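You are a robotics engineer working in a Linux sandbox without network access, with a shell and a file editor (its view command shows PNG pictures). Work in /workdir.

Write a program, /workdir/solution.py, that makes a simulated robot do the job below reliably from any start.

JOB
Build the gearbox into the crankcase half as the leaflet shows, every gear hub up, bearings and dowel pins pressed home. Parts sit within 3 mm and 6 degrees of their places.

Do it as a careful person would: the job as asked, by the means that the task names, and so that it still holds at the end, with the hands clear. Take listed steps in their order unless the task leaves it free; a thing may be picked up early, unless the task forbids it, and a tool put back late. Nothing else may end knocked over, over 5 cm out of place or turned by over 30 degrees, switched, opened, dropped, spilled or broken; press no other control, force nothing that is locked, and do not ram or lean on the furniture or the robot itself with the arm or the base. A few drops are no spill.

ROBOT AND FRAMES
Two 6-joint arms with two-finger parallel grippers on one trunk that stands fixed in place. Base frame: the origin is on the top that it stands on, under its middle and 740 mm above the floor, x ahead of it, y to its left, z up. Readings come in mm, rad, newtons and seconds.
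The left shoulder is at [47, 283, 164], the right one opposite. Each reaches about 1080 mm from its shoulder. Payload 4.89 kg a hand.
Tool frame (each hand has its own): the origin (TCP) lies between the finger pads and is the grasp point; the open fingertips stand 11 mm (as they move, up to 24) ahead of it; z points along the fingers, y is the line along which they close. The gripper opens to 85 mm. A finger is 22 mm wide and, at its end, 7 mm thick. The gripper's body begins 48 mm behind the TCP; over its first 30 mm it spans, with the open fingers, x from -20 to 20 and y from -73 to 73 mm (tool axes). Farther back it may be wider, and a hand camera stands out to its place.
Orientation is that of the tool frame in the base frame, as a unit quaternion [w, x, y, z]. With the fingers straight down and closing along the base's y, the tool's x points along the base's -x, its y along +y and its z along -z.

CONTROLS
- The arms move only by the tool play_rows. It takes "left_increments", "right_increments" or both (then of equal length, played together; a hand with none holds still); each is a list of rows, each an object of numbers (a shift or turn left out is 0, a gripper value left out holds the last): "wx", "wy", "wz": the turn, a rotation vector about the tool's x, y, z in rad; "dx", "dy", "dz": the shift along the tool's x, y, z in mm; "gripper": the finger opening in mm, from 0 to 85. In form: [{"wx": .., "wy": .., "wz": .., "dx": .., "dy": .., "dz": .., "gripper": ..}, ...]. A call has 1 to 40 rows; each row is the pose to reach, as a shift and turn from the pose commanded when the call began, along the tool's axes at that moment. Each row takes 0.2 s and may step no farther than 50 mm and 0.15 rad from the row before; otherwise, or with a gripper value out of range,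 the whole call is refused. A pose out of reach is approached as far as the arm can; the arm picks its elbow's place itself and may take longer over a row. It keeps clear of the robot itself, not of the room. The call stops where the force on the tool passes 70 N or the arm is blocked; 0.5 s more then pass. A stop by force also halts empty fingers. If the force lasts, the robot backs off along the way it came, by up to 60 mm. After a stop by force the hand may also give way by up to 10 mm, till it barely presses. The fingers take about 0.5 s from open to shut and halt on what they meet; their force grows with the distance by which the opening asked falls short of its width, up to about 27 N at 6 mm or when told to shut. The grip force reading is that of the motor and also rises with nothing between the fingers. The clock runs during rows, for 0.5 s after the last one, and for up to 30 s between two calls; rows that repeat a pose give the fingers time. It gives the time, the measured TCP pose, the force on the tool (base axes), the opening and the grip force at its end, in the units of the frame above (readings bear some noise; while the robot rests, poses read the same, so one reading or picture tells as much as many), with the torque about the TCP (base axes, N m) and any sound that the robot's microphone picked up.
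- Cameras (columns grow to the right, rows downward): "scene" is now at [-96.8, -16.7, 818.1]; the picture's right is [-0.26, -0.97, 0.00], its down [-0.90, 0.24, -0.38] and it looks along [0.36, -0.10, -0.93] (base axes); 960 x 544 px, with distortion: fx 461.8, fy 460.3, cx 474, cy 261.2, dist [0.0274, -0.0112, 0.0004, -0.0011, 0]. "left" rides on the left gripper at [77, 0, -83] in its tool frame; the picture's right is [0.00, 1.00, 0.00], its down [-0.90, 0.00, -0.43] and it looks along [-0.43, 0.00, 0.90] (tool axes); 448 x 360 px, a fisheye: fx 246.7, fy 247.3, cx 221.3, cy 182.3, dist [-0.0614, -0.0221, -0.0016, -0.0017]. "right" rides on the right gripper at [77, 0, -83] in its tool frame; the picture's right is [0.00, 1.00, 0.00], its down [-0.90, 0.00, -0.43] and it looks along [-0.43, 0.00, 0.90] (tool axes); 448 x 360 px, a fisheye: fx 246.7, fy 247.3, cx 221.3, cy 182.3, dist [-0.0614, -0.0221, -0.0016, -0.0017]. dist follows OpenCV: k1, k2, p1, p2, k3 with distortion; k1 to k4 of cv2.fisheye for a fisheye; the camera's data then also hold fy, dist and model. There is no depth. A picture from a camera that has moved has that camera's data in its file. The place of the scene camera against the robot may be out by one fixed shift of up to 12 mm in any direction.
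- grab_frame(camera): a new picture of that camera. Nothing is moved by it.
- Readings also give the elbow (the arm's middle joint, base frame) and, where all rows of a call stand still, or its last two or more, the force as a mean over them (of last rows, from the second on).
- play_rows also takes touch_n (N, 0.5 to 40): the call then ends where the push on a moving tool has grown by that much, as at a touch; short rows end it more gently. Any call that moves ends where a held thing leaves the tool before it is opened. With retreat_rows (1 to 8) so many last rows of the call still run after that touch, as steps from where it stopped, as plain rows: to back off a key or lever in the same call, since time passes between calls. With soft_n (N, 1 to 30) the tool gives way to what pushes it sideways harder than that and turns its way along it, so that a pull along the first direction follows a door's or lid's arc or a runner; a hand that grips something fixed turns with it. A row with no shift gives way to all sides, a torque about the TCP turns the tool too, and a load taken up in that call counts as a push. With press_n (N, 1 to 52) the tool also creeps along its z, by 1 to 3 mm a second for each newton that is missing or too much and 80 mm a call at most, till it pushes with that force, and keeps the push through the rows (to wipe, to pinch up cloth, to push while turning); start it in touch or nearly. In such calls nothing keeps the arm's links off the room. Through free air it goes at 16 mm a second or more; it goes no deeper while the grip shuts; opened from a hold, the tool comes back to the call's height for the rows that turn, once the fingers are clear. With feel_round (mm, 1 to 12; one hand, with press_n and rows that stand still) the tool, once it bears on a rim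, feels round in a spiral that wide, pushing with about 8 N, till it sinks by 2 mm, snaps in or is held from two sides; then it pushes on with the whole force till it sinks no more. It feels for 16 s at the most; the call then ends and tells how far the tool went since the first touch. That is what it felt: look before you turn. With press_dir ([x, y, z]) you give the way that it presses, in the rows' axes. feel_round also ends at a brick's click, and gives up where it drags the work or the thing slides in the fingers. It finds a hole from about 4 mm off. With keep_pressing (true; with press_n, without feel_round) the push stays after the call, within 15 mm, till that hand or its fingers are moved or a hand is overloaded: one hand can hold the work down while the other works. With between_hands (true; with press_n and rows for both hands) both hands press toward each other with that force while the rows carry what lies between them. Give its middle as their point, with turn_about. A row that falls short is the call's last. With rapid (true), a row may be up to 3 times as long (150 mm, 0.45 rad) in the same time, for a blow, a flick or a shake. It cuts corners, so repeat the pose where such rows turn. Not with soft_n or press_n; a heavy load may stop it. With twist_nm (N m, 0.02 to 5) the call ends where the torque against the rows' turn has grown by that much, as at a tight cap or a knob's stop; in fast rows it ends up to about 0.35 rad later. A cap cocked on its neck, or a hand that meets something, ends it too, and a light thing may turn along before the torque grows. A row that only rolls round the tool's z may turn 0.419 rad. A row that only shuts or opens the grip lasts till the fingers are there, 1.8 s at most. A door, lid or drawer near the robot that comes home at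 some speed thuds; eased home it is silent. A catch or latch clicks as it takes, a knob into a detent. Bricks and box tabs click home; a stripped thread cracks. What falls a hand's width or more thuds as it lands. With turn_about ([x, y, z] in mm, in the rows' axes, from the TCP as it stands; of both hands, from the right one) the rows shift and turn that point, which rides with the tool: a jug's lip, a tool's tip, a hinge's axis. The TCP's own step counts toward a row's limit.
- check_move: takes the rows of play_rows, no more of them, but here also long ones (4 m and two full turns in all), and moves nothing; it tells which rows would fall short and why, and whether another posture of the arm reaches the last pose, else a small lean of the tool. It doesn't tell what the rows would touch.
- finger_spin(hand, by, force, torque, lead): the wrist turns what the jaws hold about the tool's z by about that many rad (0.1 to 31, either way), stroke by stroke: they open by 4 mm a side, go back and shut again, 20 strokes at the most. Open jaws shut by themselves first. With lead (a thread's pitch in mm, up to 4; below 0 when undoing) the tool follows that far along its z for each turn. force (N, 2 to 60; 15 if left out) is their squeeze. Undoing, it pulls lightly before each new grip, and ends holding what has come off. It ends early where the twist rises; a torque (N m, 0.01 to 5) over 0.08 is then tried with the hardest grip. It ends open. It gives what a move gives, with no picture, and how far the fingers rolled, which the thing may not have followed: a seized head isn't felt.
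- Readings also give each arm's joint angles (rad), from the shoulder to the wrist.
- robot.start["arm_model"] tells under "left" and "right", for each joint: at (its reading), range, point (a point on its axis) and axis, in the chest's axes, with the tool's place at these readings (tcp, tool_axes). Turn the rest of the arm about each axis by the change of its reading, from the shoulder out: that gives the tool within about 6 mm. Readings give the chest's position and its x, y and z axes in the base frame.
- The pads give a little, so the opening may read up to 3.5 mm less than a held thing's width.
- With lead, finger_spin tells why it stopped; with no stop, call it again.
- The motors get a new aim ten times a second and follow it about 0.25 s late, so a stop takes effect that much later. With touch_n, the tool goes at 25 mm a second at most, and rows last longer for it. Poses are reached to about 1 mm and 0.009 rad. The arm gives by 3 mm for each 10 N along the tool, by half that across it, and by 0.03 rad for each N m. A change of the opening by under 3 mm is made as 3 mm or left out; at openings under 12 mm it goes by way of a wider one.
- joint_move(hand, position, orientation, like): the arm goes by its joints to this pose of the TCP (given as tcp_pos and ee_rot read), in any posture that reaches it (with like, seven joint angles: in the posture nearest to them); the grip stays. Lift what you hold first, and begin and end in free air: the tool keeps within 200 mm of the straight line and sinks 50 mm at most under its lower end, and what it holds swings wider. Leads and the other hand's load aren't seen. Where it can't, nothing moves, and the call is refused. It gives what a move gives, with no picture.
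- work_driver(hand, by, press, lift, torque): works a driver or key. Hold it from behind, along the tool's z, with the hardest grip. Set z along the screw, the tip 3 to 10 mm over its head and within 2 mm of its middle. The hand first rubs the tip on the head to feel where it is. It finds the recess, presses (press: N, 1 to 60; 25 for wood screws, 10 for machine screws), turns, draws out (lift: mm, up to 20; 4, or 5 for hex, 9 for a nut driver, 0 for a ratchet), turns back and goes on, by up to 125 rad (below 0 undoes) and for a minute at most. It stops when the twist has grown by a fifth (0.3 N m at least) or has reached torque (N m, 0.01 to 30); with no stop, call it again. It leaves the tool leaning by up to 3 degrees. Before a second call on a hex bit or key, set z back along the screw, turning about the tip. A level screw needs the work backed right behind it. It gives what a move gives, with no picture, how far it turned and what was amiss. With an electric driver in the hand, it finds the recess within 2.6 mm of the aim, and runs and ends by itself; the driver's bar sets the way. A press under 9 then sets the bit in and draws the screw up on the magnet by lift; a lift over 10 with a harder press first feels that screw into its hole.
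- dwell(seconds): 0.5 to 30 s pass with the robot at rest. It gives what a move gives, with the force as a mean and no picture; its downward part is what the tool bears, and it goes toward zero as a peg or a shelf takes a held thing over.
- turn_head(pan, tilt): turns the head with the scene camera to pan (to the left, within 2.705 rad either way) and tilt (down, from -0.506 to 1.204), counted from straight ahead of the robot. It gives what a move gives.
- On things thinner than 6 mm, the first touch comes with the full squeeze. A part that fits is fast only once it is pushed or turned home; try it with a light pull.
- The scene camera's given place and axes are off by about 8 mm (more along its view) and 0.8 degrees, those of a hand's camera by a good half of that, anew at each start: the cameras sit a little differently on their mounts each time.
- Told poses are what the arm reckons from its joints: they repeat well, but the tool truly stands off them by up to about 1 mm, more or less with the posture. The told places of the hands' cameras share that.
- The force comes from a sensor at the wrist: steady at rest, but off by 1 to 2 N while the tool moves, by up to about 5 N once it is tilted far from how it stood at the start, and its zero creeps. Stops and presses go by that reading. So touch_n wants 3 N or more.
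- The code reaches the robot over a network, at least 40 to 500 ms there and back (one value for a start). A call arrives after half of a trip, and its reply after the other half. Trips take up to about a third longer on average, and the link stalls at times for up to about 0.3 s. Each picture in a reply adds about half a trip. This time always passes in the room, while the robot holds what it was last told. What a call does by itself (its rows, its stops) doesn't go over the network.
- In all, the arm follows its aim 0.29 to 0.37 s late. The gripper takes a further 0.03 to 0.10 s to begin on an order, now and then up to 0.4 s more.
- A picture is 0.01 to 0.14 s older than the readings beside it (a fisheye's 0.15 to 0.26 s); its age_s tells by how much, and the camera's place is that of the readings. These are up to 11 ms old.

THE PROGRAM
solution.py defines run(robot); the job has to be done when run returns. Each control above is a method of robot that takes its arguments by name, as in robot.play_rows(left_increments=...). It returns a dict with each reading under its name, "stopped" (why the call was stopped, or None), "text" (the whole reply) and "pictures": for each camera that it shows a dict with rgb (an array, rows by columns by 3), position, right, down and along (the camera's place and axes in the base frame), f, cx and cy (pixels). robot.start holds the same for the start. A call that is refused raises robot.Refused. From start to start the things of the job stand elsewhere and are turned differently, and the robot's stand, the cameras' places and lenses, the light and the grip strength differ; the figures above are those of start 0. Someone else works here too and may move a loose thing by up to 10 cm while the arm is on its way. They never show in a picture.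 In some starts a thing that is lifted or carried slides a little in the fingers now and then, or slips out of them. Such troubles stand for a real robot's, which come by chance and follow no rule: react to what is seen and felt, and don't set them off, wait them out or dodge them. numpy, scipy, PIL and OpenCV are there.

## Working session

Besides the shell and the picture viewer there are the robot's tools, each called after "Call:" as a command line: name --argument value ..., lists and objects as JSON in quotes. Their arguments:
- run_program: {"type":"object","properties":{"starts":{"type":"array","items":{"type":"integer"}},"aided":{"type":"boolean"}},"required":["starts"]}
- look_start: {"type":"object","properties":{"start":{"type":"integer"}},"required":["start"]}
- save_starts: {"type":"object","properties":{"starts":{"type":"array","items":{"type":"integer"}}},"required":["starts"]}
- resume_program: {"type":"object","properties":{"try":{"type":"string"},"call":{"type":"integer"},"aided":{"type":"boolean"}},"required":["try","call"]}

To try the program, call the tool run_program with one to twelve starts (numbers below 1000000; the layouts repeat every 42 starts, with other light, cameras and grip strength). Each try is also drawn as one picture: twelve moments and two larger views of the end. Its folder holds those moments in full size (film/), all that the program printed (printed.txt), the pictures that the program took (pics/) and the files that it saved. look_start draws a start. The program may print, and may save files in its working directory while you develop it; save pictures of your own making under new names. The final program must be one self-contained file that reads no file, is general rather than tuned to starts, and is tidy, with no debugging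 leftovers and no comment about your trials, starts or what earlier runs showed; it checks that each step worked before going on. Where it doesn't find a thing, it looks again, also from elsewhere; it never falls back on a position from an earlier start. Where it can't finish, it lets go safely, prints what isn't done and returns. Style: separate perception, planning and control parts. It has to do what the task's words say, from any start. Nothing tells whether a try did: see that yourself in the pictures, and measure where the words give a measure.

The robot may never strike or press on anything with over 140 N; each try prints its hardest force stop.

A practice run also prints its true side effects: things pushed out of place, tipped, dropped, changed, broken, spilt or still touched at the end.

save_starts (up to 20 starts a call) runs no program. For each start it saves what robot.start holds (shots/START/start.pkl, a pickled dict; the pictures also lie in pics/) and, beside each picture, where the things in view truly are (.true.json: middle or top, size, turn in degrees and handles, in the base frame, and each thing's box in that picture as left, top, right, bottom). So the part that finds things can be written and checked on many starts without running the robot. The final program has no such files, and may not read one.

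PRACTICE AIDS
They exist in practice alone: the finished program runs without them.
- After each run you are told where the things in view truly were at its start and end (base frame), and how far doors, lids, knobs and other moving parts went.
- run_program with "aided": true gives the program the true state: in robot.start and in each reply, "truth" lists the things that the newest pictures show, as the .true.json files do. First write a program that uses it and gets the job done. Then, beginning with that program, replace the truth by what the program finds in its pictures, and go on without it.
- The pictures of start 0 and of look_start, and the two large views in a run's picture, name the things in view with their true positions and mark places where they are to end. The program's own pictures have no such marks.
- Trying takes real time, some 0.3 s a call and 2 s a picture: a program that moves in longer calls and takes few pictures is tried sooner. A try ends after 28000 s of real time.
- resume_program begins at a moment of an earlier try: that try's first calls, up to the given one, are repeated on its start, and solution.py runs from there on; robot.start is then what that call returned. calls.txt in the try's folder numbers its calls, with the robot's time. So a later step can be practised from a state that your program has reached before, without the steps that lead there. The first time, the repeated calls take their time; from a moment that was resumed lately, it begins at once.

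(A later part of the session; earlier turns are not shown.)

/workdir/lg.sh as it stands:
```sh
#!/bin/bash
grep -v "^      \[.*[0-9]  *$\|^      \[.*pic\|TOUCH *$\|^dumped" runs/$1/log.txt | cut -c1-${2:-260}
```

Call:
run_program --starts '[43,45,57,76,80,81,56,60,69,47,75,82]' --aided true

```text
start 43: the program ran to its end; ended at 1381 s after 700 calls; force stops 0; side effects: none; picture: runs/023_start43/film.png
truly, at the start (base frame, mm): smallest black gear middle [246.0, 688.0, 9.0], turned -75.0 degrees; largest silver gear middle [437.0, 104.0, 9.0], turned -97.0 degrees; small black gear middle [186.0, 351.0, 9.0], turned -5.0 degrees; large silver gear middle [359.0, 223.0, 9.0], turned 66.0 degrees; large black gear middle [293.0, 606.0, 9.0], turned -82.0 degrees; small silver gear middle [159.0, 123.0, 9.0], turned 34.0 degrees; largest black gear middle [498.0, 679.0, 9.0], turned 34.0 degrees; smallest silver gear middle [482.0, 199.0, 9.0], turned 52.0 degrees; wide shift fork middle [490.0, 324.0, 8.0], turned -67.0 degrees; narrow shift fork middle [469.0, 420.0, 8.0], turned -78.0 degrees; shift drum middle [184.0, 600.0, 35.0], turned -82.0 degrees; small ball bearing middle [453.0, 604.0, 5.0], turned 167.0 degrees; large ball bearing middle [419.0, 330.0, 6.0], turned 178.0 degrees; dowel pin middle [449.0, 773.0, 5.0], turned -116.0 degrees; dowel pin middle [168.0, 408.0, 5.0], turned -133.0 degrees; red spring middle [493.0, -95.0, 14.0], turned 90.0 degrees
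truly, at the end (base frame, mm): smallest black gear middle [305.0, 434.0, 35.0], turned 46.0 degrees; largest silver gear middle [305.0, 382.0, 35.0], turned -28.0 degrees; small black gear middle [305.0, 434.0, 52.0], turned -75.0 degrees; large silver gear middle [305.0, 382.0, 52.0], turned 137.0 degrees; large black gear middle [305.0, 434.0, 69.0], turned -11.0 degrees; small silver gear middle [305.0, 382.0, 69.0], turned 94.0 degrees; largest black gear middle [305.0, 435.0, 86.0], turned 34.0 degrees; smallest silver gear middle [305.0, 381.0, 86.0], turned 112.0 degrees; wide shift fork middle [330.0, 396.0, 61.0], turned -150.0 degrees; narrow shift fork middle [331.0, 420.0, 78.0], turned 150.0 degrees; shift drum middle [380.0, 408.0, 58.0], turned -121.0 degrees; small ball bearing middle [305.0, 434.0, 100.0], turned 46.0 degrees; large ball bearing middle [305.0, 382.0, 101.0], turned 98.0 degrees; dowel pin middle [305.0, 491.0, 50.0], turned 86.0 degrees; dowel pin middle [305.0, 317.0, 50.0], turned 0.0 degrees

start 45: the program ran to its end; ended at 1305 s after 590 calls; force stops 0; side effects: none; picture: runs/023_start45/film.png
truly, at the start (base frame, mm): smallest black gear middle [449.0, 539.0, 9.0], turned -173.0 degrees; largest silver gear middle [464.0, -88.0, 9.0], turned 5.0 degrees; small black gear middle [496.0, 451.0, 9.0], turned 34.0 degrees; large silver gear middle [171.0, 90.0, 9.0], turned 85.0 degrees; large black gear middle [397.0, 402.0, 9.0], turned -31.0 degrees; small silver gear middle [305.0, -103.0, 9.0], turned -140.0 degrees; largest black gear middle [138.0, 200.0, 9.0], turned -144.0 degrees; smallest silver gear middle [299.0, 24.0, 9.0], turned 105.0 degrees; wide shift fork middle [449.0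, 31.0, 8.0], turned -14.0 degrees; narrow shift fork middle [479.0, 264.0, 8.0], turned 31.0 degrees; shift drum middle [459.0, 187.0, 35.0], turned -86.0 degrees; small ball bearing middle [204.0, 486.0, 5.0], turned -41.0 degrees; large ball bearing middle [175.0, 3.0, 6.0], turned -46.0 degrees; dowel pin middle [130.0, 332.0, 5.0], turned -75.0 degrees; dowel pin middle [419.0, 324.0, 5.0], turned 131.0 degrees; gearbox leaflet middle [642.0, 202.0, 133.0], turned -91.0 degrees
truly, at the end (base frame, mm):

start 57: the program ran to its end; ended at 1397 s after 689 calls; force stops 0; side effects: none; picture: runs/023_start57/film.png
truly, at the start (base frame, mm): smallest black gear middle [349.0, 47.0, 9.0], turned 97.0 degrees; largest silver gear middle [399.0, -143.0, 9.0], turned 106.0 degrees; small black gear middle [124.0, 205.0, 9.0], turned 97.0 degrees; large silver gear middle [277.0, -68.0, 9.0], turned 168.0 degrees; large black gear middle [179.0, 519.0, 9.0], turned -37.0 degrees; small silver gear middle [218.0, -167.0, 9.0], turned -18.0 degrees; largest black gear middle [379.0, 443.0, 9.0], turned -122.0 degrees; smallest silver gear middle [95.0, -18.0, 9.0], turned -79.0 degrees; wide shift fork middle [446.0, 81.0, 8.0], turned -82.0 degrees; narrow shift fork middle [428.0, 220.0, 8.0], turned -26.0 degrees; shift drum middle [438.0, 388.0, 16.0], turned -179.0 degrees; small ball bearing middle [215.0, 313.0, 5.0], turned -123.0 degrees; large ball bearing middle [380.0, -20.0, 6.0], turned -165.0 degrees; dowel pin middle [145.0, 353.0, 5.0], turned 129.0 degrees; dowel pin middle [423.0, 145.0, 5.0], turned -159.0 degrees; gearbox leaflet middle [589.0, 164.0, 133.0], turned -90.0 degrees
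truly, at the end (base frame, mm): largest silver gear middle [255.0, 132.0, 35.0], turned 176.0 degrees; large silver gear middle [255.0, 132.0, 52.0], turned -124.0 degrees; large black gear middle [255.0, 184.0, 69.0], turned 164.0 degrees; small silver gear middle [255.0, 132.0, 69.0], turned 45.0 degrees; largest black gear middle [255.0, 184.0, 86.0], turned -121.0 degrees; smallest silver gear middle [255.0, 132.0, 86.0], turned 164.0 degrees; narrow shift fork middle [280.0, 169.0, 78.0], turned 151.0 degrees; shift drum middle [330.0, 157.0, 58.0], turned 12.0 degrees; small ball bearing middle [255.0, 184.0, 100.0], turned -122.0 degrees; large ball bearing middle [255.0, 132.0, 101.0], turned -94.0 degrees; dowel pin middle [145.0, 353.0, 5.0], turned 129.0 degrees; dowel pin middle [255.0, 241.0, 50.0], turned 32.0 degrees
truly, parts that move: top tool cabinet drawer slides from 0 (shut) to 375 (open) mm: 0 at the start, 0 to 0 on the way, 0 at the end

start 76: the program ran to its end; ended at 1498 s after 716 calls; force stops 0; side effects: none; picture: runs/023_start76/film.png
truly, at the start (base frame, mm): smallest black gear middle [75.0, -111.0, 9.0], turned -107.0 degrees; largest silver gear middle [456.0, -483.0, 9.0], turned -157.0 degrees; small black gear middle [257.0, 221.0, 9.0], turned -171.0 degrees; large silver gear middle [78.0, -257.0, 9.0], turned 157.0 degrees; large black gear middle [146.0, 7.0, 9.0], turned 63.0 degrees; small silver gear middle [229.0, -577.0, 9.0], turned -179.0 degrees; largest black gear middle [175.0, 258.0, 9.0], turned -142.0 degrees; smallest silver gear middle [304.0, -376.0, 9.0], turned -4.0 degrees; wide shift fork middle [380.0, -590.0, 8.0], turned -127.0 degrees; narrow shift fork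 middle [284.0, -42.0, 8.0], turned 117.0 degrees; shift drum middle [325.0, -289.0, 35.0], turned 9.0 degrees; small ball bearing middle [377.0, -97.0, 5.0], turned -23.0 degrees; large ball bearing middle [378.0, -388.0, 6.0], turned -91.0 degrees; dowel pin middle [303.0, 51.0, 5.0], turned 106.0 degrees; dowel pin middle [130.0, 136.0, 5.0], turned -178.0 degrees; gearbox leaflet middle [542.0, -200.0, 133.0], turned -90.0 degrees
truly, at the end (base frame, mm):

start 80: the program ran to its end; ended at 1240 s after 606 calls; force stops 0; side effects: none; picture: runs/023_start80/film.png
truly, at the start (base frame, mm): smallest black gear middle [136.0, 61.0, 9.0], turned -170.0 degrees; largest silver gear middle [351.0, -468.0, 9.0], turned -50.0 degrees; small black gear middle [79.0, -140.0, 9.0], turned 65.0 degrees; large silver gear middle [6.0, -275.0, 9.0], turned 101.0 degrees; large black gear middle [287.0, 297.0, 9.0], turned -127.0 degrees; small silver gear middle [191.0, -419.0, 9.0], turned -164.0 degrees; largest black gear middle [388.0, 192.0, 9.0], turned -42.0 degrees; smallest silver gear middle [370.0, -232.0, 9.0], turned 35.0 degrees; wide shift fork middle [191.0, -298.0, 8.0], turned -102.0 degrees; narrow shift fork middle [382.0, -64.0, 8.0], turned -58.0 degrees; shift drum middle [283.0, 64.0, 35.0], turned 176.0 degrees; small ball bearing middle [12.0, 107.0, 5.0], turned -70.0 degrees; large ball bearing middle [505.0, -384.0, 6.0], turned 89.0 degrees; dowel pin middle [98.0, 119.0, 5.0], turned -66.0 degrees; dowel pin middle [273.0, 196.0, 5.0], turned -20.0 degrees; gearbox leaflet middle [549.0, -122.0, 133.0], turned -89.0 degrees
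truly, at the end (base frame, mm):

start 81: the program ran to its end; ended at 1461 s after 778 calls; force stops 0; side effects: none; picture: runs/023_start81/film.png
truly, at the start (base frame, mm): smallest black gear middle [72.0, -32.0, 9.0], turned -109.0 degrees; largest silver gear middle [328.0, -412.0, 9.0], turned -176.0 degrees; small black gear middle [32.0, 100.0, 9.0], turned 76.0 degrees; large silver gear middle [315.0, -262.0, 9.0], turned -50.0 degrees; large black gear middle [132.0, 76.0, 9.0], turned -24.0 degrees; small silver gear middle [179.0, -348.0, 9.0], turned 170.0 degrees; largest black gear middle [252.0, 221.0, 9.0], turned 169.0 degrees; smallest silver gear middle [217.0, -179.0, 9.0], turned 12.0 degrees; wide shift fork middle [95.0, -161.0, 8.0], turned -94.0 degrees; narrow shift fork middle [319.0, 146.0, 8.0], turned -18.0 degrees; shift drum middle [397.0, -11.0, 35.0], turned -151.0 degrees; small ball bearing middle [179.0, 158.0, 5.0], turned 139.0 degrees; large ball bearing middle [406.0, -320.0, 6.0], turned -87.0 degrees; dowel pin middle [203.0, 330.0, 5.0], turned 13.0 degrees; dowel pin middle [339.0, 389.0, 5.0], turned -85.0 degrees; gearbox leaflet middle [542.0, 0.0, 133.0], turned -90.0 degrees
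truly, at the end (base frame, mm): largest silver gear middle [205.0, -18.0, 35.0], turned -94.0 degrees; large silver gear middle [205.0, -18.0, 52.0], turned 24.0 degrees; small silver gear middle [205.0, -18.0, 69.0], turned -55.0 degrees; largest black gear middle [205.0, 34.0, 86.0], turned 167.0 degrees; smallest silver gear middle [205.0, -19.0, 86.0], turned 99.0 degrees; wide shift fork middle [230.0, -4.0, 61.0], turned -150.0 degrees; narrow shift fork middle [231.0, 20.0, 78.0], turned 150.0 degrees; shift drum middle [280.0, 8.0, 58.0], turned 157.0 degrees; small ball bearing middle [205.0, 34.0, 100.0], turned 132.0 degrees; large ball bearing middle [205.0, -18.0, 101.0], turned 4.0 degrees; dowel pin middle [186.0, 62.0, 27.0], turned 25.0 degrees; dowel pin middle [205.0, 91.0, 50.0], turned 95.0 degrees

start 56: the program ran to its end; ended at 178 s after 61 calls; force stops 0; side effects: none; picture: runs/023_start56/film.png
truly, at the start (base frame, mm): smallest black gear middle [159.0, 272.0, 9.0], turned -79.0 degrees; largest silver gear middle [284.0, -388.0, 9.0], turned 48.0 degrees; small black gear middle [126.0, -45.0, 9.0], turned -76.0 degrees; large silver gear middle [110.0, -175.0, 9.0], turned -54.0 degrees; large black gear middle [53.0, 157.0, 9.0], turned -77.0 degrees; small silver gear middle [127.0, -276.0, 9.0], turned -94.0 degrees; largest black gear middle [314.0, 387.0, 9.0], turned -53.0 degrees; smallest silver gear middle [237.0, -215.0, 9.0], turned 90.0 degrees; wide shift fork middle [339.0, -95.0, 8.0], turned 116.0 degrees; narrow shift fork middle [350.0, 17.0, 8.0], turned 78.0 degrees; shift drum middle [315.0, 128.0, 35.0], turned 68.0 degrees; small ball bearing middle [267.0, 285.0, 5.0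], turned -160.0 degrees; large ball bearing middle [313.0, -225.0, 6.0], turned 68.0 degrees; dowel pin middle [137.0, 138.0, 5.0], turned 112.0 degrees; dowel pin middle [365.0, 314.0, 5.0], turned -116.0 degrees; gearbox leaflet middle [516.0, -60.0, 133.0], turned -93.0 degrees
truly, at the end (base frame, mm): smallest black gear middle [116.0, 329.0, 9.0], turned -82.0 degrees; largest silver gear middle [284.0, -388.0, 9.0], turned 48.0 degrees; small black gear middle [126.0, -45.0, 9.0], turned -76.0 degrees; large silver gear middle [110.0, -175.0, 9.0], turned -54.0 degrees; large black gear middle [53.0, 157.0, 9.0], turned -77.0 degrees; small silver gear middle [127.0, -276.0, 9.0], turned -94.0 degrees; largest black gear middle [314.0, 387.0, 9.0], turned -53.0 degrees; smallest silver gear middle [237.0, -215.0, 9.0], turned 90.0 degrees; wide shift fork middle [339.0, -95.0, 8.0], turned 116.0 degrees; narrow shift fork middle [350.0, 17.0, 8.0], turned 78.0 degrees; shift drum middle [315.0, 128.0, 35.0], turned 68.0 degrees; small ball bearing middle [267.0, 285.0, 5.0], turned -160.0 degrees; large ball bearing middle [313.0, -225.0, 6.0], turned 68.0 degrees; dowel pin middle [137.0, 138.0, 5.0], turned 112.0 degrees; dowel pin middle [365.0, 314.0, 5.0], turned -116.0 degrees

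start 60: the program ran to its end; ended at 868 s after 498 calls; force stops 0; side effects: none; picture: runs/023_start60/film.png
truly, at the start (base frame, mm): smallest black gear middle [479.0, 249.0, 9.0], turned 142.0 degrees; largest silver gear middle [457.0, -131.0, 9.0], turned 138.0 degrees; small black gear middle [379.0, 496.0, 9.0], turned -161.0 degrees; large silver gear middle [182.0, 91.0, 9.0], turned 59.0 degrees; large black gear middle [360.0, 413.0, 9.0], turned 2.0 degrees; small silver gear middle [203.0, -160.0, 9.0], turned 22.0 degrees; largest black gear middle [194.0, 200.0, 9.0], turned 3.0 degrees; smallest silver gear middle [434.0, -13.0, 9.0], turned -42.0 degrees; wide shift fork middle [463.0, 188.0, 8.0], turned -169.0 degrees; narrow shift fork middle [499.0, 519.0, 8.0], turned 4.0 degrees; shift drum middle [444.0, 441.0, 35.0], turned -10.0 degrees; small ball bearing middle [384.0, 350.0, 5.0], turned -86.0 degrees; large ball bearing middle [442.0, 88.0, 6.0], turned 101.0 degrees; dowel pin middle [440.0, 642.0, 5.0], turned 13.0 degrees; dowel pin middle [295.0, 349.0, 5.0], turned -177.0 degrees; gearbox leaflet middle [648.0, 202.0, 133.0], turned -91.0 degrees
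truly, at the end (base frame, mm): largest silver gear middle [305.0, 182.0, 35.0], turned -155.0 degrees; small black gear middle [305.0, 234.0, 52.0], turned -101.0 degrees; large silver gear middle [305.0, 182.0, 52.0], turned 129.0 degrees; large black gear middle [305.0, 234.0, 69.0], turned 72.0 degrees; small silver gear middle [305.0, 181.0, 69.0], turned 81.0 degrees; largest black gear middle [305.0, 234.0, 86.0], turned 4.0 degrees; smallest silver gear middle [305.0, 181.0, 86.0], turned 9.0 degrees; wide shift fork middle [330.0, 196.0, 61.0], turned -150.0 degrees; narrow shift fork middle [331.0, 220.0, 78.0], turned 150.0 degrees; shift drum middle [380.0, 208.0, 58.0], turned -19.0 degrees; small ball bearing middle [305.0, 234.0, 100.0], turned -118.0 degrees; large ball bearing middle [305.0, 182.0, 101.0], turned 172.0 degrees; dowel pin middle [305.0, 291.0, 50.0], turned 62.0 degrees; dowel pin middle [305.0, 117.0, 50.0], turned -135.0 degrees

start 69: the program ran to its end; ended at 1114 s after 587 calls; force stops 7, the hardest at 70 N; side effects: none; picture: runs/023_start69/film.png
truly, at the start (base frame, mm): smallest black gear middle [338.0, 239.0, 9.0], turned -122.0 degrees; largest silver gear middle [429.0, -410.0, 9.0], turned 154.0 degrees; small black gear middle [397.0, 254.0, 9.0], turned 163.0 degrees; large silver gear middle [254.0, -282.0, 9.0], turned -109.0 degrees; large black gear middle [294.0, 57.0, 9.0], turned 177.0 degrees; small silver gear middle [288.0, -476.0, 9.0], turned 138.0 degrees; largest black gear middle [122.0, 269.0, 9.0], turned -141.0 degrees; smallest silver gear middle [88.0, -232.0, 9.0], turned 58.0 degrees; wide shift fork middle [386.0, -23.0, 8.0], turned 96.0 degrees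; narrow shift fork middle [164.0, 146.0, 8.0], turned -122.0 degrees; shift drum middle [212.0, 60.0, 35.0], turned -104.0 degrees; small ball bearing middle [202.0, 240.0, 5.0], turned 154.0 degrees; large ball bearing middle [338.0, -106.0, 6.0], turned 160.0 degrees; dowel pin middle [73.0, -117.0, 5.0], turned 20.0 degrees; dowel pin middle [138.0, 61.0, 5.0], turned -84.0 degrees; gearbox leaflet middle [542.0, -100.0, 133.0], turned -90.0 degrees
truly, at the end (base frame, mm): largest silver gear middle [205.0, -118.0, 35.0], turned 145.0 degrees; small black gear middle [205.0, -66.0, 52.0], turned -135.0 degrees; large silver gear middle [205.0, -118.0, 52.0], turned -5.0 degrees; large black gear middle [205.0, -65.0, 69.0], turned -112.0 degrees; small silver gear middle [205.0, -118.0, 69.0], turned -32.0 degrees; largest black gear middle [205.0, -66.0, 91.0], turned 180.0 degrees; smallest silver gear middle [88.0, -232.0, 9.0], turned 58.0 degrees; wide shift fork middle [249.0, -90.0, 36.0], turned -84.0 degrees; narrow shift fork middle [231.0, -79.0, 85.0], turned 146.0 degrees; shift drum middle [212.0, 60.0, 35.0], turned -104.0 degrees; small ball bearing middle [202.0, 240.0, 5.0], turned 154.0 degrees; large ball bearing middle [338.0, -106.0, 6.0], turned 160.0 degrees; dowel pin middle [73.0, -117.0, 5.0], turned 20.0 degrees; dowel pin middle [138.0, 61.0, 5.0], turned -84.0 degrees

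start 47: the program ran to its end; ended at 1004 s after 543 calls; force stops 0; side effects: none; picture: runs/023_start47/film.png
truly, at the start (base frame, mm): smallest black gear middle [491.0, 458.0, 9.0], turned 179.0 degrees; largest silver gear middle [335.0, -174.0, 9.0], turned -65.0 degrees; small black gear middle [123.0, 193.0, 9.0], turned -163.0 degrees; large silver gear middle [367.0, -30.0, 9.0], turned 51.0 degrees; large black gear middle [281.0, 468.0, 9.0], turned 70.0 degrees; small silver gear middle [146.0, -48.0, 9.0], turned 159.0 degrees; largest black gear middle [15.0, 224.0, 9.0], turned -87.0 degrees; smallest silver gear middle [183.0, -134.0, 9.0], turned -104.0 degrees; wide shift fork middle [457.0, -163.0, 8.0], turned -52.0 degrees; narrow shift fork middle [160.0, 69.0, 8.0], turned 17.0 degrees; shift drum middle [379.0, 360.0, 35.0], turned 6.0 degrees; small ball bearing middle [401.0, 422.0, 5.0], turned 173.0 degrees; large ball bearing middle [359.0, 258.0, 6.0], turned 60.0 degrees; dowel pin middle [166.0, 278.0, 5.0], turned -86.0 degrees; dowel pin middle [204.0, 348.0, 5.0], turned 77.0 degrees; gearbox leaflet middle [588.0, 170.0, 133.0], turned -90.0 degrees
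truly, at the end (base frame, mm): largest silver gear middle [255.0, 132.0, 35.0], turned 4.0 degrees; large silver gear middle [255.0, 132.0, 52.0], turned 116.0 degrees; large black gear middle [255.0, 184.0, 69.0], turned 131.0 degrees; small silver gear middle [255.0, 132.0, 69.0], turned -137.0 degrees; largest black gear middle [255.0, 184.0, 86.0], turned -85.0 degrees; smallest silver gear middle [255.0, 132.0, 86.0], turned -45.0 degrees; wide shift fork middle [280.0, 146.0, 61.0], turned -150.0 degrees; narrow shift fork middle [281.0, 169.0, 78.0], turned 151.0 degrees; shift drum middle [330.0, 158.0, 58.0], turned -20.0 degrees; small ball bearing middle [255.0, 184.0, 100.0], turned 171.0 degrees; large ball bearing middle [255.0, 132.0, 101.0], turned 130.0 degrees; dowel pin middle [240.0, 87.0, 32.0], turned -67.0 degrees; dowel pin middle [255.0, 241.0, 50.0], turned 53.0 degrees

start 75: the program ran to its end; ended at 1048 s after 596 calls; force stops 0; side effects: none; picture: runs/023_start75/film.png
truly, at the start (base frame, mm): smallest black gear middle [299.0, -134.0, 9.0], turned -36.0 degrees; largest silver gear middle [300.0, -403.0, 9.0], turned 53.0 degrees; small black gear middle [403.0, 232.0, 9.0], turned 2.0 degrees; large silver gear middle [181.0, -352.0, 9.0], turned -167.0 degrees; large black gear middle [84.0, 62.0, 9.0], turned 172.0 degrees; small silver gear middle [81.0, -96.0, 9.0], turned -80.0 degrees; largest black gear middle [260.0, 242.0, 9.0], turned -51.0 degrees; smallest silver gear middle [384.0, 50.0, 9.0], turned -52.0 degrees; wide shift fork middle [386.0, -270.0, 8.0], turned -154.0 degrees; narrow shift fork middle [440.0, 373.0, 8.0], turned -88.0 degrees; shift drum middle [146.0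, 228.0, 35.0], turned 88.0 degrees; small ball bearing middle [205.0, 382.0, 5.0], turned -25.0 degrees; large ball bearing middle [351.0, -48.0, 6.0], turned 136.0 degrees; dowel pin middle [313.0, 71.0, 5.0], turned -110.0 degrees; dowel pin middle [293.0, 138.0, 5.0], turned -113.0 degrees; gearbox leaflet middle [539.0, 27.0, 133.0], turned -89.0 degrees
truly, at the end (base frame, mm):

start 82: the program ran to its end; ended at 1038 s after 430 calls; force stops 0; side effects: none; picture: runs/023_start82/film.png
truly, at the start (base frame, mm): smallest black gear middle [220.0, 371.0, 9.0], turned -67.0 degrees; largest silver gear middle [335.0, 68.0, 9.0], turned 83.0 degrees; small black gear middle [78.0, 78.0, 9.0], turned -166.0 degrees; large silver gear middle [32.0, -166.0, 9.0], turned -32.0 degrees; large black gear middle [221.0, 169.0, 9.0], turned 155.0 degrees; small silver gear middle [253.0, -386.0, 9.0], turned -121.0 degrees; largest black gear middle [459.0, 262.0, 9.0], turned -64.0 degrees; smallest silver gear middle [390.0, -391.0, 9.0], turned -101.0 degrees; wide shift fork middle [320.0, 193.0, 8.0], turned 32.0 degrees; narrow shift fork middle [340.0, -128.0, 8.0], turned 31.0 degrees; shift drum middle [261.0, -175.0, 35.0], turned 146.0 degrees; small ball bearing middle [227.0, 240.0, 5.0], turned 4.0 degrees; large ball bearing middle [499.0, -302.0, 6.0], turned 55.0 degrees; dowel pin middle [361.0, -7.0, 5.0], turned 157.0 degrees; dowel pin middle [125.0, 43.0, 5.0], turned -146.0 degrees; gearbox leaflet middle [536.0, -11.0, 133.0], turned -90.0 degrees
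truly, at the end (base frame, mm): largest silver gear middle [205.0, -18.0, 35.0], turned 146.0 degrees; large silver gear middle [205.0, -18.0, 52.0], turned 54.0 degrees; small silver gear middle [205.0, -18.0, 69.0], turned -40.0 degrees; largest black gear middle [205.0, 34.0, 86.0], turned -68.0 degrees; smallest silver gear middle [239.0, -49.0, 61.0], turned 147.0 degrees; wide shift fork middle [230.0, -4.0, 61.0], turned -150.0 degrees; narrow shift fork middle [231.0, 20.0, 78.0], turned 150.0 degrees; shift drum middle [261.0, -175.0, 35.0], turned 146.0 degrees; small ball bearing middle [227.0, 240.0, 5.0], turned 4.0 degrees; large ball bearing middle [499.0, -302.0, 6.0], turned 55.0 degrees; dowel pin middle [361.0, -7.0, 5.0], turned 157.0 degrees; dowel pin middle [125.0, 43.0, 5.0], turned -146.0 degrees
```

```bash
cd /workdir; for s in 43 45 57 76 80 81 56 60 69 47 75 82; do echo "== $s"; grep "DROP\|GIVEN\|Stopped\|VERDICT\|slipped\|Error\|first drop\|REWORK\|Traceback" runs/023_start$s/log.txt | sed 's/array(//g; s/)//g' | cut -c1-190; done
```

```text
== 43
first drop step 99
VERDICT ok
== 45
first drop step 99
Stopped: the dowel pin could not be fitted.
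== 57
first drop step 99
Stopped: the dowel pin could not be fitted.
VERDICT ['XSbl:unseen', 'smbl:unseen', 'wish:unseen', 'shdr:[ 1.1 -1.9  0. ] 0 12.0', 'dopi:[ 2.4 -0.5  0. ] 0 32.0', 'dopi:[  1.  174.1   0. ] 0 32.0']
== 76
first drop step 9
   DROP lift smallest silver gear tcp [ 181.6 -319.6  108.2] [([ 183.7, -321.2,    9. ], 0, -8.0]
   DROP low shift drum tcp [ 74.6   0.1 106.5] [([74.7, -0.2, 58. ], 1, -24.0]
GIVEN UP shift drum the shift drum could not be fitted
   DROP over small ball bearing tcp [  0.5  26.4 147.1] [([ -0.3,  26.8, 109. ], 13, -47.0]
   DROP mid large ball bearing tcp [ 88.2 -76.9 169.5] [([104.7, -91.2,   6. ], 0, -58.0]
   DROP over dowel pin tcp [ -0.  -91.6 111.9] []
GIVEN UP dowel pin the dowel pin is not to be found
== 80
first drop step 8
   DROP over smallest silver gear tcp [  0.  -26.2 154.3] [([ -0.1, -26. ,  86. ], 0, 97.0]
   DROP low shift drum tcp [ 75.3  -0.3 107.2] [([74.9, -0. , 58. ], 0, 154.0]
   DROP lift small ball bearing tcp [-19.8 199.9 100.7] [([-19.1, 200. ,   5. ], 0, -51.0]
== 81
first drop step 10
the small silver gear has slipped out; trying again
the smallest silver gear has slipped out; trying again
   DROP lift shift drum tcp [192.3 -18.  138. ] [([194.1, -19.4,  35. ], 0, -158.0]
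   DROP lift small ball bearing tcp [-25.9 149.5 101.2] [([-26.9, 150.6,   5. ], 0, 128.0]
the large ball bearing has slipped out; trying again
   DROP mid large ball bearing tcp [ 174.3 -269.1  131.6] [([ 182.1, -336.4,    6. ], 0, -66.0]
   DROP over dowel pin tcp [ 10.2 103.4 101.4] [([-18.9,  54.6,  27. ], 90, 25.0, ([134.1, 381.6,   5. ], 90, -85.0]
Stopped: the dowel pin is not to be found.
VERDICT ['XSbl:unseen', 'smbl:unseen', 'labl:unseen', 'dopi:[-19.3 146.  -23. ] 90 25.0']
== 56
first drop step 6
Stopped: the smallest black gear could not be fitted.
VERDICT ['XSbl:[-88.9 294.4 -25.5] 0 -82.0', 'XLsi:[  78.9 -370.1  -25.5] 0 48.0', 'smbl:[-78.9 -79.6 -42.5] 0 -76.0', 'lasi:[ -95.1 -157.1  -42.5] 0 -54.0', 'wish:[108.8 -91.5 -53. ] 0 116.
== 60
first drop step 5
   DROP lift smallest silver gear tcp [ 128.7 -221.   108.6] [([ 130.7, -221.7,    9. ], 0, -52.0]
   DROP over small ball bearing tcp [ -0.   26.3 146.8] [([  0.7,  26.3, 101. ], 0, -119.0]
VERDICT ok
== 69
first drop step 1
   DROP mid largest silver gear tcp [ 24.3 -36.6 158.6] [([111.8, -80.7,   9. ], 0, -167.0]
   DROP over wide shift fork tcp [ 44.9  -0.2 150.5] [([44.8,  1.3, 36. ], 90, -84.0]
GIVEN UP wide shift fork the wide shift fork is not to be found
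   DROP low narrow shift fork tcp [ 45.6  -0.2 147.5] [([25.8, 11.3, 90. ], 21, 150.0]
   !!REWORK
   DROP low largest black gear tcp [ -0.4  25.5 150.2] [([ 0.8, 25.3, 91. ], 4, 180.0]
   !!REWORK
   !!REWORK
   !!REWORK
Stopped: the largest black gear does not go home.
VERDICT ['XSbl:unseen', 'wish:[ 19.6  13.3 -25. ] 90 -84.0', 'nash:[1.6 0.5 7. ] 1 146.0', 'XLbl:[ 0.7 -0.9  5.5] 1 180.0', 'XSsi:[-116.2 -114.4  -76.5] 0 58.0', 'shdr:[-67.8 151.4 -23. ] 0 
== 47
first drop step 7
   DROP over largest black gear tcp [ -0.1  26.6 154.9] [([ 0.5, 26.2, 86. ], 0, -85.0]
   DROP over smallest silver gear tcp [  0.6 -25.9 155.5] [([  0.5, -25.8,  86. ], 0, -45.0]
   DROP over dowel pin tcp [ -11.4 -111.7   99. ] [([-14.5, -70.8,  32. ], 180, -67.0, ([ 0.5, 83.2, 50. ], 180, 53.0]
GIVEN UP dowel pin the dowel pin is not to be found
VERDICT ['XSbl:unseen', 'smbl:unseen', 'dopi:[-14.4  20.6 -18. ] 180 -67.0']
== 75
first drop step 8
   DROP over smallest silver gear tcp [ -0.3 -26.6 154.4] [([  1.3, -27.1,  86. ], 0, 10.0]
   DROP over shift drum tcp [ 75.6   0.4 183.8] [([76.3, -0.1, 58. ], 0, 48.0]
   DROP over small ball bearing tcp [ -0.1  26.3 146.5] [([-65.7,  41.9,   5. ], 180, -35.0]
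   DROP over dowel pin tcp [  0.4 104.9 101.8] [([109.3,  62.9,   5. ], 90, -110.0, ([19.3, 56.9, 27. ], 90, -127.0]
Stopped: the dowel pin is not to be found.
== 82
first drop step 3
the smallest black gear has slipped out; trying again
   DROP mid large silver gear tcp [-106.8 -104.1  171.9] [([-143.1, -139.5,    9. ], 0, -18.0]
   DROP over small silver gear tcp [  0.1 -26.2 155.7] [([ -0.1, -25.5,  69. ], 0, -39.0]
Stopped: the smallest silver gear is not to be found.
VERDICT ['XSbl:unseen', 'smbl:unseen', 'labl:unseen', 'XSsi:[ 33.7 -30.3 -24.5] 146 147.0', 'shdr:[ -19.7 -183.1  -23. ] 0 146.0', 'smba:[ 22.1 206.2 -95. ] 0 4.0', 'laba:[ 293.7 -283.3  -95
```

```bash
cd /workdir; F='found\|inhand\|proud\|snap\|lowered in [0-9] \|left the tool\|stock\|survey cpu'; for s in 45 57 56; do echo "== $s"; ./lg.sh 023_start$s 230| grep -v "$F" | tail -32; done
```

```text
== 45
   look_at [134.7 328.3   0. ]
dowel pin: right SHIFT slant cost 26.3 at [131.4 331.8   5. ] drop 0.0 tilt 20 cpu 4 t 1021.1
the dowel pin is not where it was; trying again
   look_at [134.7 328.3   0. ]
dowel pin: right SHIFT slant cost 25.9 at [131.5 331.7   5. ] drop 0.0 tilt 20 cpu 4 t 1049.5
the dowel pin is not where it was; trying again
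   look_at [134.6 328.4   0. ]
dowel pin: right SHIFT slant cost 26.4 at [131.2 332.    5. ] drop 0.0 tilt 20 cpu 4 t 1077.9
the dowel pin is not where it was; trying again
   look_at [134.6 328.4   0. ]
dowel pin: right SHIFT slant cost 26.2 at [131.3 331.6   5. ] drop 0.0 tilt 20 cpu 5 t 1104.5
the dowel pin is not where it was; trying again
   look_at [134.6 328.2   0. ]
dowel pin: right SHIFT slant cost 25.8 at [131.3 331.5   5. ] drop 0.0 tilt 20 cpu 5 t 1134.1
the dowel pin is not where it was; trying again
   look_at [134.6 328.3   0. ]
dowel pin: right SHIFT slant cost 26.0 at [131.4 331.7   5. ] drop 0.0 tilt 20 cpu 5 t 1162.2
the dowel pin is not where it was; trying again
   look_at [134.6 328.3   0. ]
dowel pin: right SHIFT slant cost 26.5 at [131.3 331.8   5. ] drop 0.0 tilt 20 cpu 6 t 1191.3
the dowel pin is not where it was; trying again
   look_at [134.6 328.3   0. ]
dowel pin: right SHIFT slant cost 26.3 at [131.4 331.8   5. ] drop 0.0 tilt 20 cpu 6 t 1221.3
the dowel pin is not where it was; trying again
   look_at [134.6 328.3   0. ]
dowel pin: right SHIFT slant cost 25.7 at [131.5 331.4   5. ] drop 0.0 tilt 20 cpu 5 t 1251.3
the dowel pin is not where it was; trying again
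   look_at [134.6 328.3   0. ]
dowel pin: right SHIFT slant cost 26.0 at [131.3 331.4   5. ] drop 0.0 tilt 20 cpu 4 t 1281.1
the dowel pin is not where it was; trying again
Stopped: the dowel pin could not be fitted.
Not done: dowel pin
== 57
dowel pin: right SHIFT slant cost 25.5 at [145.8 351.3   5. ] drop 0.0 tilt 20 cpu 6 t 1125.0
the dowel pin is not where it was; trying again
   look_at [142.2 355.    0. ]
dowel pin: right SHIFT slant cost 25.3 at [146.3 351.2   5. ] drop 0.0 tilt 20 cpu 5 t 1152.4
the dowel pin is not where it was; trying again
   look_at [142.3 355.1   0. ]
dowel pin: right SHIFT slant cost 25.4 at [145.9 350.9   5. ] drop 0.0 tilt 20 cpu 5 t 1179.3
the dowel pin is not where it was; trying again
   look_at [142.3 355.1   0. ]
dowel pin: right SHIFT slant cost 25.5 at [145.8 351.5   5. ] drop 0.0 tilt 20 cpu 6 t 1206.0
the dowel pin is not where it was; trying again
   look_at [142.2 355.1   0. ]
dowel pin: right SHIFT slant cost 25.4 at [146.  351.2   5. ] drop 0.0 tilt 20 cpu 6 t 1233.5
the dowel pin is not where it was; trying again
   look_at [142.1 355.1   0. ]
dowel pin: right SHIFT slant cost 25.6 at [145.3 351.5   5. ] drop 0.0 tilt 20 cpu 7 t 1261.3
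the dowel pin is not where it was; trying again
   look_at [142.1 355.1   0. ]
dowel pin: right SHIFT slant cost 25.4 at [146.1 351.3   5. ] drop 0.0 tilt 20 cpu 7 t 1289.7
the dowel pin is not where it was; trying again
   look_at [142.1 355.1   0. ]
dowel pin: right SHIFT slant cost 25.5 at [145.9 351.3   5. ] drop 0.0 tilt 20 cpu 7 t 1318.5
the dowel pin is not where it was; trying again
   look_at [142.1 355.1   0. ]
dowel pin: right SHIFT slant cost 25.4 at [145.9 350.9   5. ] drop 0.0 tilt 20 cpu 5 t 1345.4
the dowel pin is not where it was; trying again
   look_at [142.3 355.1   0. ]
dowel pin: right SHIFT slant cost 25.3 at [146.2 351.    5. ] drop 0.0 tilt 20 cpu 7 t 1372.2
the dowel pin is not where it was; trying again
Stopped: the dowel pin could not be fitted.
Not done: dowel pin
VERDICT ['XSbl:unseen', 'smbl:unseen', 'wish:unseen', 'shdr:[ 1.1 -1.9  0. ] 0 12.0', 'dopi:[ 2.4 -0.5  0. ] 0 32.0', 'dopi:[  1.  174.1   0. ] 0 32.0']
== 56
   look_at [312.  388.7   0. ]
   look_at [ 286.5 -388.8    0. ]
   look_at [ 127.2 -277.1    0. ]
first drop step 6
smallest black gear: right fit cost 6.6 at [158.9 271.3   8.5] drop 10.3 tilt 0 cpu 0 t 84.3
the smallest black gear is not where it was; trying again
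smallest black gear: right SHIFT slant cost 22.0 at [115.8 329.2   8.5] drop 0.0 tilt 30 cpu 3 t 100.8
the smallest black gear is not where it was; trying again
smallest black gear: right SHIFT cost 12.6 at [-160.7  227.6    8.5] drop 0.0 tilt 10 cpu 3 t 108.5
the smallest black gear is not where it was; trying again
   look_at [114.9 329.9   0. ]
smallest black gear: right SHIFT slant cost 21.9 at [115.5 329.    8.5] drop 0.0 tilt 30 cpu 5 t 130.2
the smallest black gear is not where it was; trying again
smallest black gear: right SHIFT cost 12.2 at [-158.8  228.3    8.5] drop 0.0 tilt 10 cpu 3 t 142.6
the right arm has no way there; trying again
smallest black gear: right SHIFT cost 12.2 at [-158.8  228.3    8.5] drop 0.0 tilt 10 cpu 4 t 142.6
the right arm has no way there; trying again
smallest black gear: right SHIFT cost 13.7 at [-158.8  228.3    8.5] drop 0.0 tilt 10 cpu 4 t 142.6
the right arm has no way there; trying again
smallest black gear: right SHIFT cost 13.7 at [-158.8  228.3    8.5] drop 0.0 tilt 10 cpu 4 t 142.6
the right arm has no way there; trying again
smallest black gear: right SHIFT cost 15.0 at [-158.8  228.3    8.5] drop 0.0 tilt 20 cpu 4 t 142.6
the right arm has no way there; trying again
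smallest black gear: right SHIFT cost 15.0 at [-158.8  228.3    8.5] drop 0.0 tilt 20 cpu 4 t 142.6
the right arm has no way there; trying again
smallest black gear: right SHIFT cost 15.0 at [-158.8  228.3    8.5] drop 0.0 tilt 20 cpu 3 t 142.6
the right arm has no way there; trying again
smallest black gear: right SHIFT cost 15.0 at [-158.8  228.3    8.5] drop 0.0 tilt 20 cpu 4 t 142.6
the right arm has no way there; trying again
Stopped: the smallest black gear could not be fitted.
Not done: smallest black gear, largest silver gear, small black gear, large silver gear, wide shift fork, large black gear, small silver gear, narrow shift fork, largest black gear, smallest silver gear, shift drum, small ball bea
VERDICT ['XSbl:[-88.9 294.4 -25.5] 0 -82.0', 'XLsi:[  78.9 -370.1  -25.5] 0 48.0', 'smbl:[-78.9 -79.6 -42.5] 0 -76.0', 'lasi:[ -95.1 -157.1  -42.5] 0 -54.0', 'wish:[108.8 -91.5 -53. ] 0 116.0', 'labl:[-151.9  122.4  -59.5] 0 -77.0
```

```bash
cd /workdir; for s in 76 80 75 45; do echo "== $s"; tail -5 runs/023_start$s/log.txt | cut -c1-200; done; ./lg.sh 023_start82 200 | tail -40
```

```text
== 76
GIVEN UP dowel pin the dowel pin is not to be found
      [714] l n3 [269.7, 499.4, 591.9] F [-0.4, 0.0, 0.5] w 85.3 t 1493.3  
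      [715] r n19 [41.0, -198.4, 590.3] F [-0.2, 1.1, 0.3] w 85.3 t 1497.8  
The gearbox is built.
      [716] pic scene #146
== 80
dumped job_15.pkl after call 603 t 1234.3 cpu 108
      [604] l n3 [154.1, 216.0, 592.2] F [-0.1, 0.9, 0.0] w 17.5 t 1235.8  
      [605] r n15 [154.2, -215.5, 592.5] F [0.1, -0.9, -0.2] w 0.0 t 1239.7  
The gearbox is built.
      [606] pic scene #98
== 75
Stopped: the dowel pin is not to be found.
      [594] l n12 [154.0, 215.4, 592.2] F [-0.6, 1.3, 0.1] w 85.2 t 1044.3  
      [595] r n13 [44.1, -196.0, 591.5] F [-0.9, -1.1, -0.5] w 85.2 t 1047.6  
Not done: dowel pin
      [596] pic scene #101
== 45
Stopped: the dowel pin could not be fitted.
      [588] l n3 [44.6, 196.5, 592.1] F [-0.6, 1.1, -1.4] w 85.0 t 1300.2  
      [589] r n18 [44.9, -197.0, 591.2] F [0.3, 1.0, 0.0] w 28.5 t 1304.8  
Not done: dowel pin
      [590] pic scene #108
   lowered in 5 calls
   proud -0.2 [0.4 0.1 0.8]
smallest silver gear: right fit cost 0.0 at [ 391.5 -389.4    8.5] drop 0.0 tilt 0 cpu 1 t 685.6
   found 0.75 [-0.   0.2  0.5] False grasp z 33.7 n 7
      [352] r n19 [206.3, -18.5, 155.3] F [-0.4, 0.4, -0.5] w 0.0 t 710.0 !!STOP stopped in row 19 (right hand): the held thing left the tool; the commanded pose is now the measured one 
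   proud -6.0 [-0.1  0.3  0.3]
the smallest silver gear is not in its place; trying again
   look_at [ 223.8 -142.2    0. ]
   look_at [43.8 17.8  0. ]
   look_at [-162.4  254.1    0. ]
   stock 7 dopiL:0.88/0.8/0 dopiL:0.81/1.4/2 shdr:0.79/0.9/1 wobl:0.75/1.1 smba:0.56/1.4/1 laba:0.48/1.8/5 XSsi?:0.39/2.8/503!!!
   survey cpu 3
smallest silver gear: right SHIFT cost 12.0 at [-162.4  254.1    8.5] drop 0.0 tilt 10 cpu 7 t 750.1
   stock 6 dopiL:0.88/0.8/0 dopiL:0.81/1.4/2 shdr:0.79/0.9/1 wobl:0.75/1.1 smba:0.56/1.4/1 laba:0.48/1.8/5
the smallest silver gear is not where it was; trying again
   look_at [-136.2  257.8    0. ]
   look_at [  3.8 117.8   0. ]
   look_at [ 63.8 397.8   0. ]
   look_at [-16.2 537.8   0. ]
   look_at [-56.2 -62.2   0. ]
   look_at [203.8 197.8   0. ]
   look_at [183.8 537.8   0. ]
   look_at [ 3.8 -2.2  0. ]
   look_at [ 23.8 437.8   0. ]
   look_at [-116.2 -262.2    0. ]
   look_at [  3.8 697.8   0. ]
   look_at [ 243.8 -162.2    0. ]
   look_at [443.8 377.8   0. ]
   look_at [243.8 717.8   0. ]
   look_at [103.8 437.8   0. ]
   look_at [  43.8 -402.2    0. ]
   look_at [323.8 -22.2   0. ]
   look_at [223.8  97.8   0. ]
   look_at [-136.2   -2.2    0. ]
   look_at [ 63.8 337.8   0. ]
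   stock 6 dopiL:0.78/1.4/2 wobl:0.77/1.4 shdr:0.73/1.2/1 dopiL:0.73/1.5/1 smba:0.64/1.0/1 laba:0.48/1.8/5
   survey cpu 116
Stopped: the smallest silver gear is not to be found.
Not done: smallest silver gear, shift drum, small ball bearing, large ball bearing, dowel pin, dowel pin
VERDICT ['XSbl:unseen', 'smbl:unseen', 'labl:unseen', 'XSsi:[ 33.7 -30.3 -24.5] 146 147.0', 'shdr:[ -19.7 -183.1  -23. ] 0 146.0', 'smba:[ 22.1 206.2 -95. ] 0 4.0', 'laba:[ 293.7 -283.3  -95. ] 0 55.0
```

```bash
cd /workdir; for s in runs/023_start*/log.txt; do grep -n "w 0.0.*held thing left\|w 0.0.*TOUCH" $s | grep -v "t4 " | while read l; do n=${l%%:*}; p=$(sed -n "$((n-1))p" $s); if echo "$p" | grep -qv "w 0.0"; then echo $s; sed -n "$((n-3)),$((n+1))p" $s | cut -c1-130; fi; done; done 2>/dev/null | grep -v "^   found" | head -70; ./lg.sh 023_start76 200 | grep -A22 "DROP low shift" | cut -c1-160
```

```text
runs/023_start81/log.txt
      [264] r n1 [325.9, -212.0, 33.2] F [0.8, 0.1, -0.6] w 33.6 t 533.2  
      [265] r n2 [325.7, -212.1, 33.6] F [0.0, 0.1, -0.5] w 29.1 t 534.6  
      [266] r n6 [325.4, -212.3, 108.7] F [0.5, -0.1, -2.8] w 29.1 t 536.5  
      [267] r n33 [304.7, -147.8, 155.3] F [0.4, -0.2, -0.2] w 0.0 t 539.7 !!STOP stopped in row 13 (right hand): the held thing l
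the small silver gear has slipped out; trying again
runs/023_start81/log.txt
      [386] r n1 [218.0, -179.6, 33.4] F [0.0, 0.2, -0.4] w 33.9 t 732.9  
      [387] r n2 [217.5, -179.5, 33.9] F [-0.5, -0.2, 0.7] w 29.1 t 734.3  
      [388] r n6 [218.2, -179.9, 108.7] F [-0.3, -0.3, -2.4] w 29.1 t 736.2  
      [389] r n16 [224.6, -124.4, 162.3] F [0.2, -0.6, -0.5] w 0.0 t 738.4 !!STOP stopped in row 6 (right hand): the held thing le
the smallest silver gear has slipped out; trying again
runs/023_start81/log.txt
      [522] r n6t4 [405.9, -321.3, 29.1] F [0.4, 0.2, -0.2] w 50.6 t 954.7  
      [523] r n3t3 [406.1, -321.3, 25.5] F [0.2, 0.0, -0.1] w 50.6 t 956.1  
      [524] r n2 [405.9, -321.3, 25.8] F [0.7, -0.4, -0.1] w 40.0 t 958.0  
      [525] r n6 [405.7, -321.1, 90.0] F [0.8, -0.2, -0.1] w 0.0 t 959.6 !!STOP stopped in row 5 (right hand): the held thing left
the large ball bearing has slipped out; trying again
runs/023_start82/log.txt
      [47] r n3t3 [219.1, 371.4, 26.1] F [0.0, 0.7, -0.3] w 35.2 t 112.6  
      [48] r n2 [219.0, 371.4, 26.3] F [0.1, 0.8, 0.1] w 25.3 t 114.2  
      [49] r n6 [219.1, 371.4, 101.3] F [0.0, 0.5, -0.8] w 25.3 t 116.5  
      [50] r n22 [230.9, 241.8, 154.7] F [-0.2, 0.5, -0.1] w 0.0 t 119.1 !!STOP stopped in row 8 (right hand): the held thing left
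the smallest black gear has slipped out; trying again
runs/023_start82/log.txt
      [349] r n1 [390.3, -391.4, 33.0] F [-0.4, 1.2, -0.3] w 33.9 t 701.2  
      [350] r n2 [390.2, -391.0, 33.8] F [-0.5, 1.1, -0.4] w 29.1 t 702.9  
      [351] r n6 [389.8, -391.2, 108.1] F [-0.4, 0.6, -2.3] w 29.1 t 705.1  
      [352] r n19 [206.3, -18.5, 155.3] F [-0.4, 0.4, -0.5] w 0.0 t 710.0 !!STOP stopped in row 19 (right hand): the held thing le
      [353] r n1 [206.3, -18.5, 155.3] F [-0.4, 0.6, -0.6] w 0.0 t 711.4  
   DROP low shift drum tcp [ 74.6   0.1 106.5] [(array([74.7, -0.2, 58. ]), 1, -24.0)]
   proud -5.8 [ 0.7 -0.2  0.7]
the shift drum is not in its place; trying again
   look_at [ 344.6 -181.7    0. ]
      [393] r n14 [378.1, -209.8, 123.7] F [-0.2, 0.1, 0.6] w 85.3 t 659.3  thud
   look_at [  68.1 -204.6    0. ]
   stock 6 dopiL:0.89/0.8/1 laba:0.75/1.0/1 wobl:0.74/1.3 dopi?L:0.64/1.7/3 smba:0.62/1.1/1 shdr?L:0.59/1.0/1
   survey cpu 7
shift drum: right SHIFT cost 12.0 at [  59.  -182.1   16. ] drop 0.0 tilt 10 cpu 8 t 664.5
   found 0.48 [-0.2 -0.2 -0. ] -0.1 grasp z 28.4 n 6
shift drum: right fit cost 2.6 at [184.2  48.1  16. ] drop 0.0 tilt 35 cpu 1 t 712.5
   stock 6 dopiL:0.89/0.8/1 dopiL:0.89/1.3/3 laba:0.75/1.0/1 wobl:0.74/1.3 smba:0.62/1.1/1 shdr?L:0.33/1.1/24!!!
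the shift drum is not where it was; trying again
shift drum: right fit cost 2.8 at [184.8  70.7  16. ] drop 0.0 tilt 35 cpu 1 t 720.5
   stock 6 dopiL:0.91/1.1/3 dopiL:0.85/1.4/1 laba:0.75/1.0/1 wobl:0.74/1.3 smba:0.62/1.1/1 shdr?L:0.41/0.9/18!!!
the shift drum is not where it was; trying again
shift drum: right fit cost 3.4 at [186.2  65.2  16. ] drop 0.0 tilt 35 cpu 1 t 724.7
   stock 6 dopiL:0.91/1.2/2 dopiL:0.83/1.4/1 laba:0.75/1.0/1 wobl:0.74/1.3 smba:0.62/1.1/1 shdr?L:0.39/0.9/18!!!
the shift drum is not where it was; trying again
shift drum: right fit cost 3.4 at [186.  65.  16.] drop 0.0 tilt 35 cpu 1 t 729.3
   stock 6 dopiL:0.89/1.2/2 dopiL:0.83/1.4/1 laba:0.75/1.0/1 wobl:0.74/1.3 smba:0.62/1.1/1 shdr?L:0.40/0.9/19!!!
the shift drum is not where it was; trying again
shift drum: right fit cost 3.4 at [185.9  65.6  16. ] drop 0.0 tilt 35 cpu 1 t 733.9
```

```bash
cd /workdir; cat data.py; ls runs/023_start80/film runs/023_start80/pics | tail -22
```

```text
"dev: datasets of pictures with truth"
import pickle,glob,os
from devrun import *
def hide_robot(p,st,cam):
    for h in HANDS:
        w,x,y,z=st[h+'_ee_rot']; pose=Pose(np.array(st[h+'_tcp_pos'],float),Rotation.from_quat([x,y,z,w]).as_matrix())
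        c,r=Body(h,posture_of(h,pose)).balls(0,7 if h==cam else 13); p.hide(c,r+8)
        if h==cam:
            b=hand_balls(st[h+'_width']); b=b[b[:,2]>-70]; b[:,1]+=np.sign(b[:,1])*3*(b[:,2]>-40); p.hide(pose.apply(b[:,:3]),b[:,3]+3); p.tool=pose; p.width=st[h+'_width']
    c,r=mast_balls(); p.hide(c,r)
    return p
def run_data(run):
    shots,_=pickle.load(open(f'runs/{run}/shots.pkl','rb'))
    f=f'runs/{run}/mounts.pkl'
    if not os.path.exists(f):
        M={}
        p=Picture([s for s in shots if s['cam']=='scene'][-1 if run<'016' else 1]['data'])
        for h in HANDS:
            ps=[hide_robot(Picture(s['data']),s['state'],h) for s in shots if s['tag']=='cal' and s['cam']==h][:5]
            if len(ps)<3: continue
            sc,c=find_rim(ps[0],(250,50),(200,480),[0.],2.0)
            try: M[h]=calibrate(ps,c)
            except Trouble as e: print(run,h,e)
        pickle.dump(M,open(f,'wb'))
    M=pickle.load(open(f,'rb'))
    def pic(s):
        p=Picture(s['data'])
        if s['cam'] in M: p.correct(M[s['cam']][0])
        p.tag=s['tag']; p.call=s['call']; p.truth=[part_of(t) for t in s['truth'] or [] if t['name'] in K]; p.raw=s['truth']
        return hide_robot(p,s['state'],s['cam'])
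    return shots,M,pic
RUNS=sorted(os.path.basename(os.path.dirname(f)) for f in glob.glob('runs/*/shots.pkl') if f>'runs/013')
def class_image(p):
    c=p.colours; im=np.zeros(p.rgb.shape,np.float32)
    for n,col in dict(black=(160,0,160),silver=(220,220,220),orange=(0,100,255),yellow=(0,230,230),blue=(255,60,0)).items(): im+=c[n][...,None]*np.array(col,np.float32)
    im[p.usable==0]=im[p.usable==0]*0.3+[0,70,0]
    return im.clip(0,255).astype(np.uint8)
def overlay(im,p,part,z=1,col=(0,0,255),off=(0,0)):
    for paint,pts,hull in faces(part):
        u=((p.project(part.pose.apply(pts))-off+0.5)*z-0.5).astype(np.float32)
        if hull: u=cv2.convexHull(u)[:,0]
        cv2.polylines(im,[np.round(u*16).astype(np.int32)],True,col,1,cv2.LINE_AA,4)
def crop(p,parts,centre,size=64,z=3,classes=False):
    u=np.round(p.project(centre)).astype(int)-size
    src=class_image(p) if classes else (255*(p.rgb[:,:,::-1]/255)**0.7).astype(np.uint8)
    src=cv2.copyMakeBorder(src,400,400,400,400,cv2.BORDER_CONSTANT); u=np.clip(u,-400,[src.shape[1]-400-2*size,src.shape[0]-400-2*size])
    im=cv2.resize(src[u[1]+400:u[1]+400+2*size,u[0]+400:u[0]+400+2*size],None,fx=z,fy=z,interpolation=cv2.INTER_CUBIC)
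    for part,col in zip(parts,[(0,0,255),(0,255,0),(255,255,0)]): overlay(im,p,part,z,col,u)
    return im
def sheet(ims,n,name='v/a.png'):
    ims=list(ims); ims+=[np.zeros_like(ims[0])]*(-len(ims)%n)
    cv2.imwrite(name,np.vstack([np.hstack(ims[i:i+n]) for i in range(0,len(ims),n)]))
def label(im,t): cv2.putText(im,t,(3,14),cv2.FONT_HERSHEY_SIMPLEX,0.5,(255,255,255),1,cv2.LINE_AA); return im
563_right.json
563_right.png
574_right.json
574_right.png
591_left.json
591_left.png
593_left.json
593_left.png
604_left.json
604_left.png
616_right.json
616_right.png
627_right.json
627_right.png
630_right.json
630_right.png
640_right.json
640_right.png
649_right.json
649_right.png
659_scene.json
659_scene.png
```

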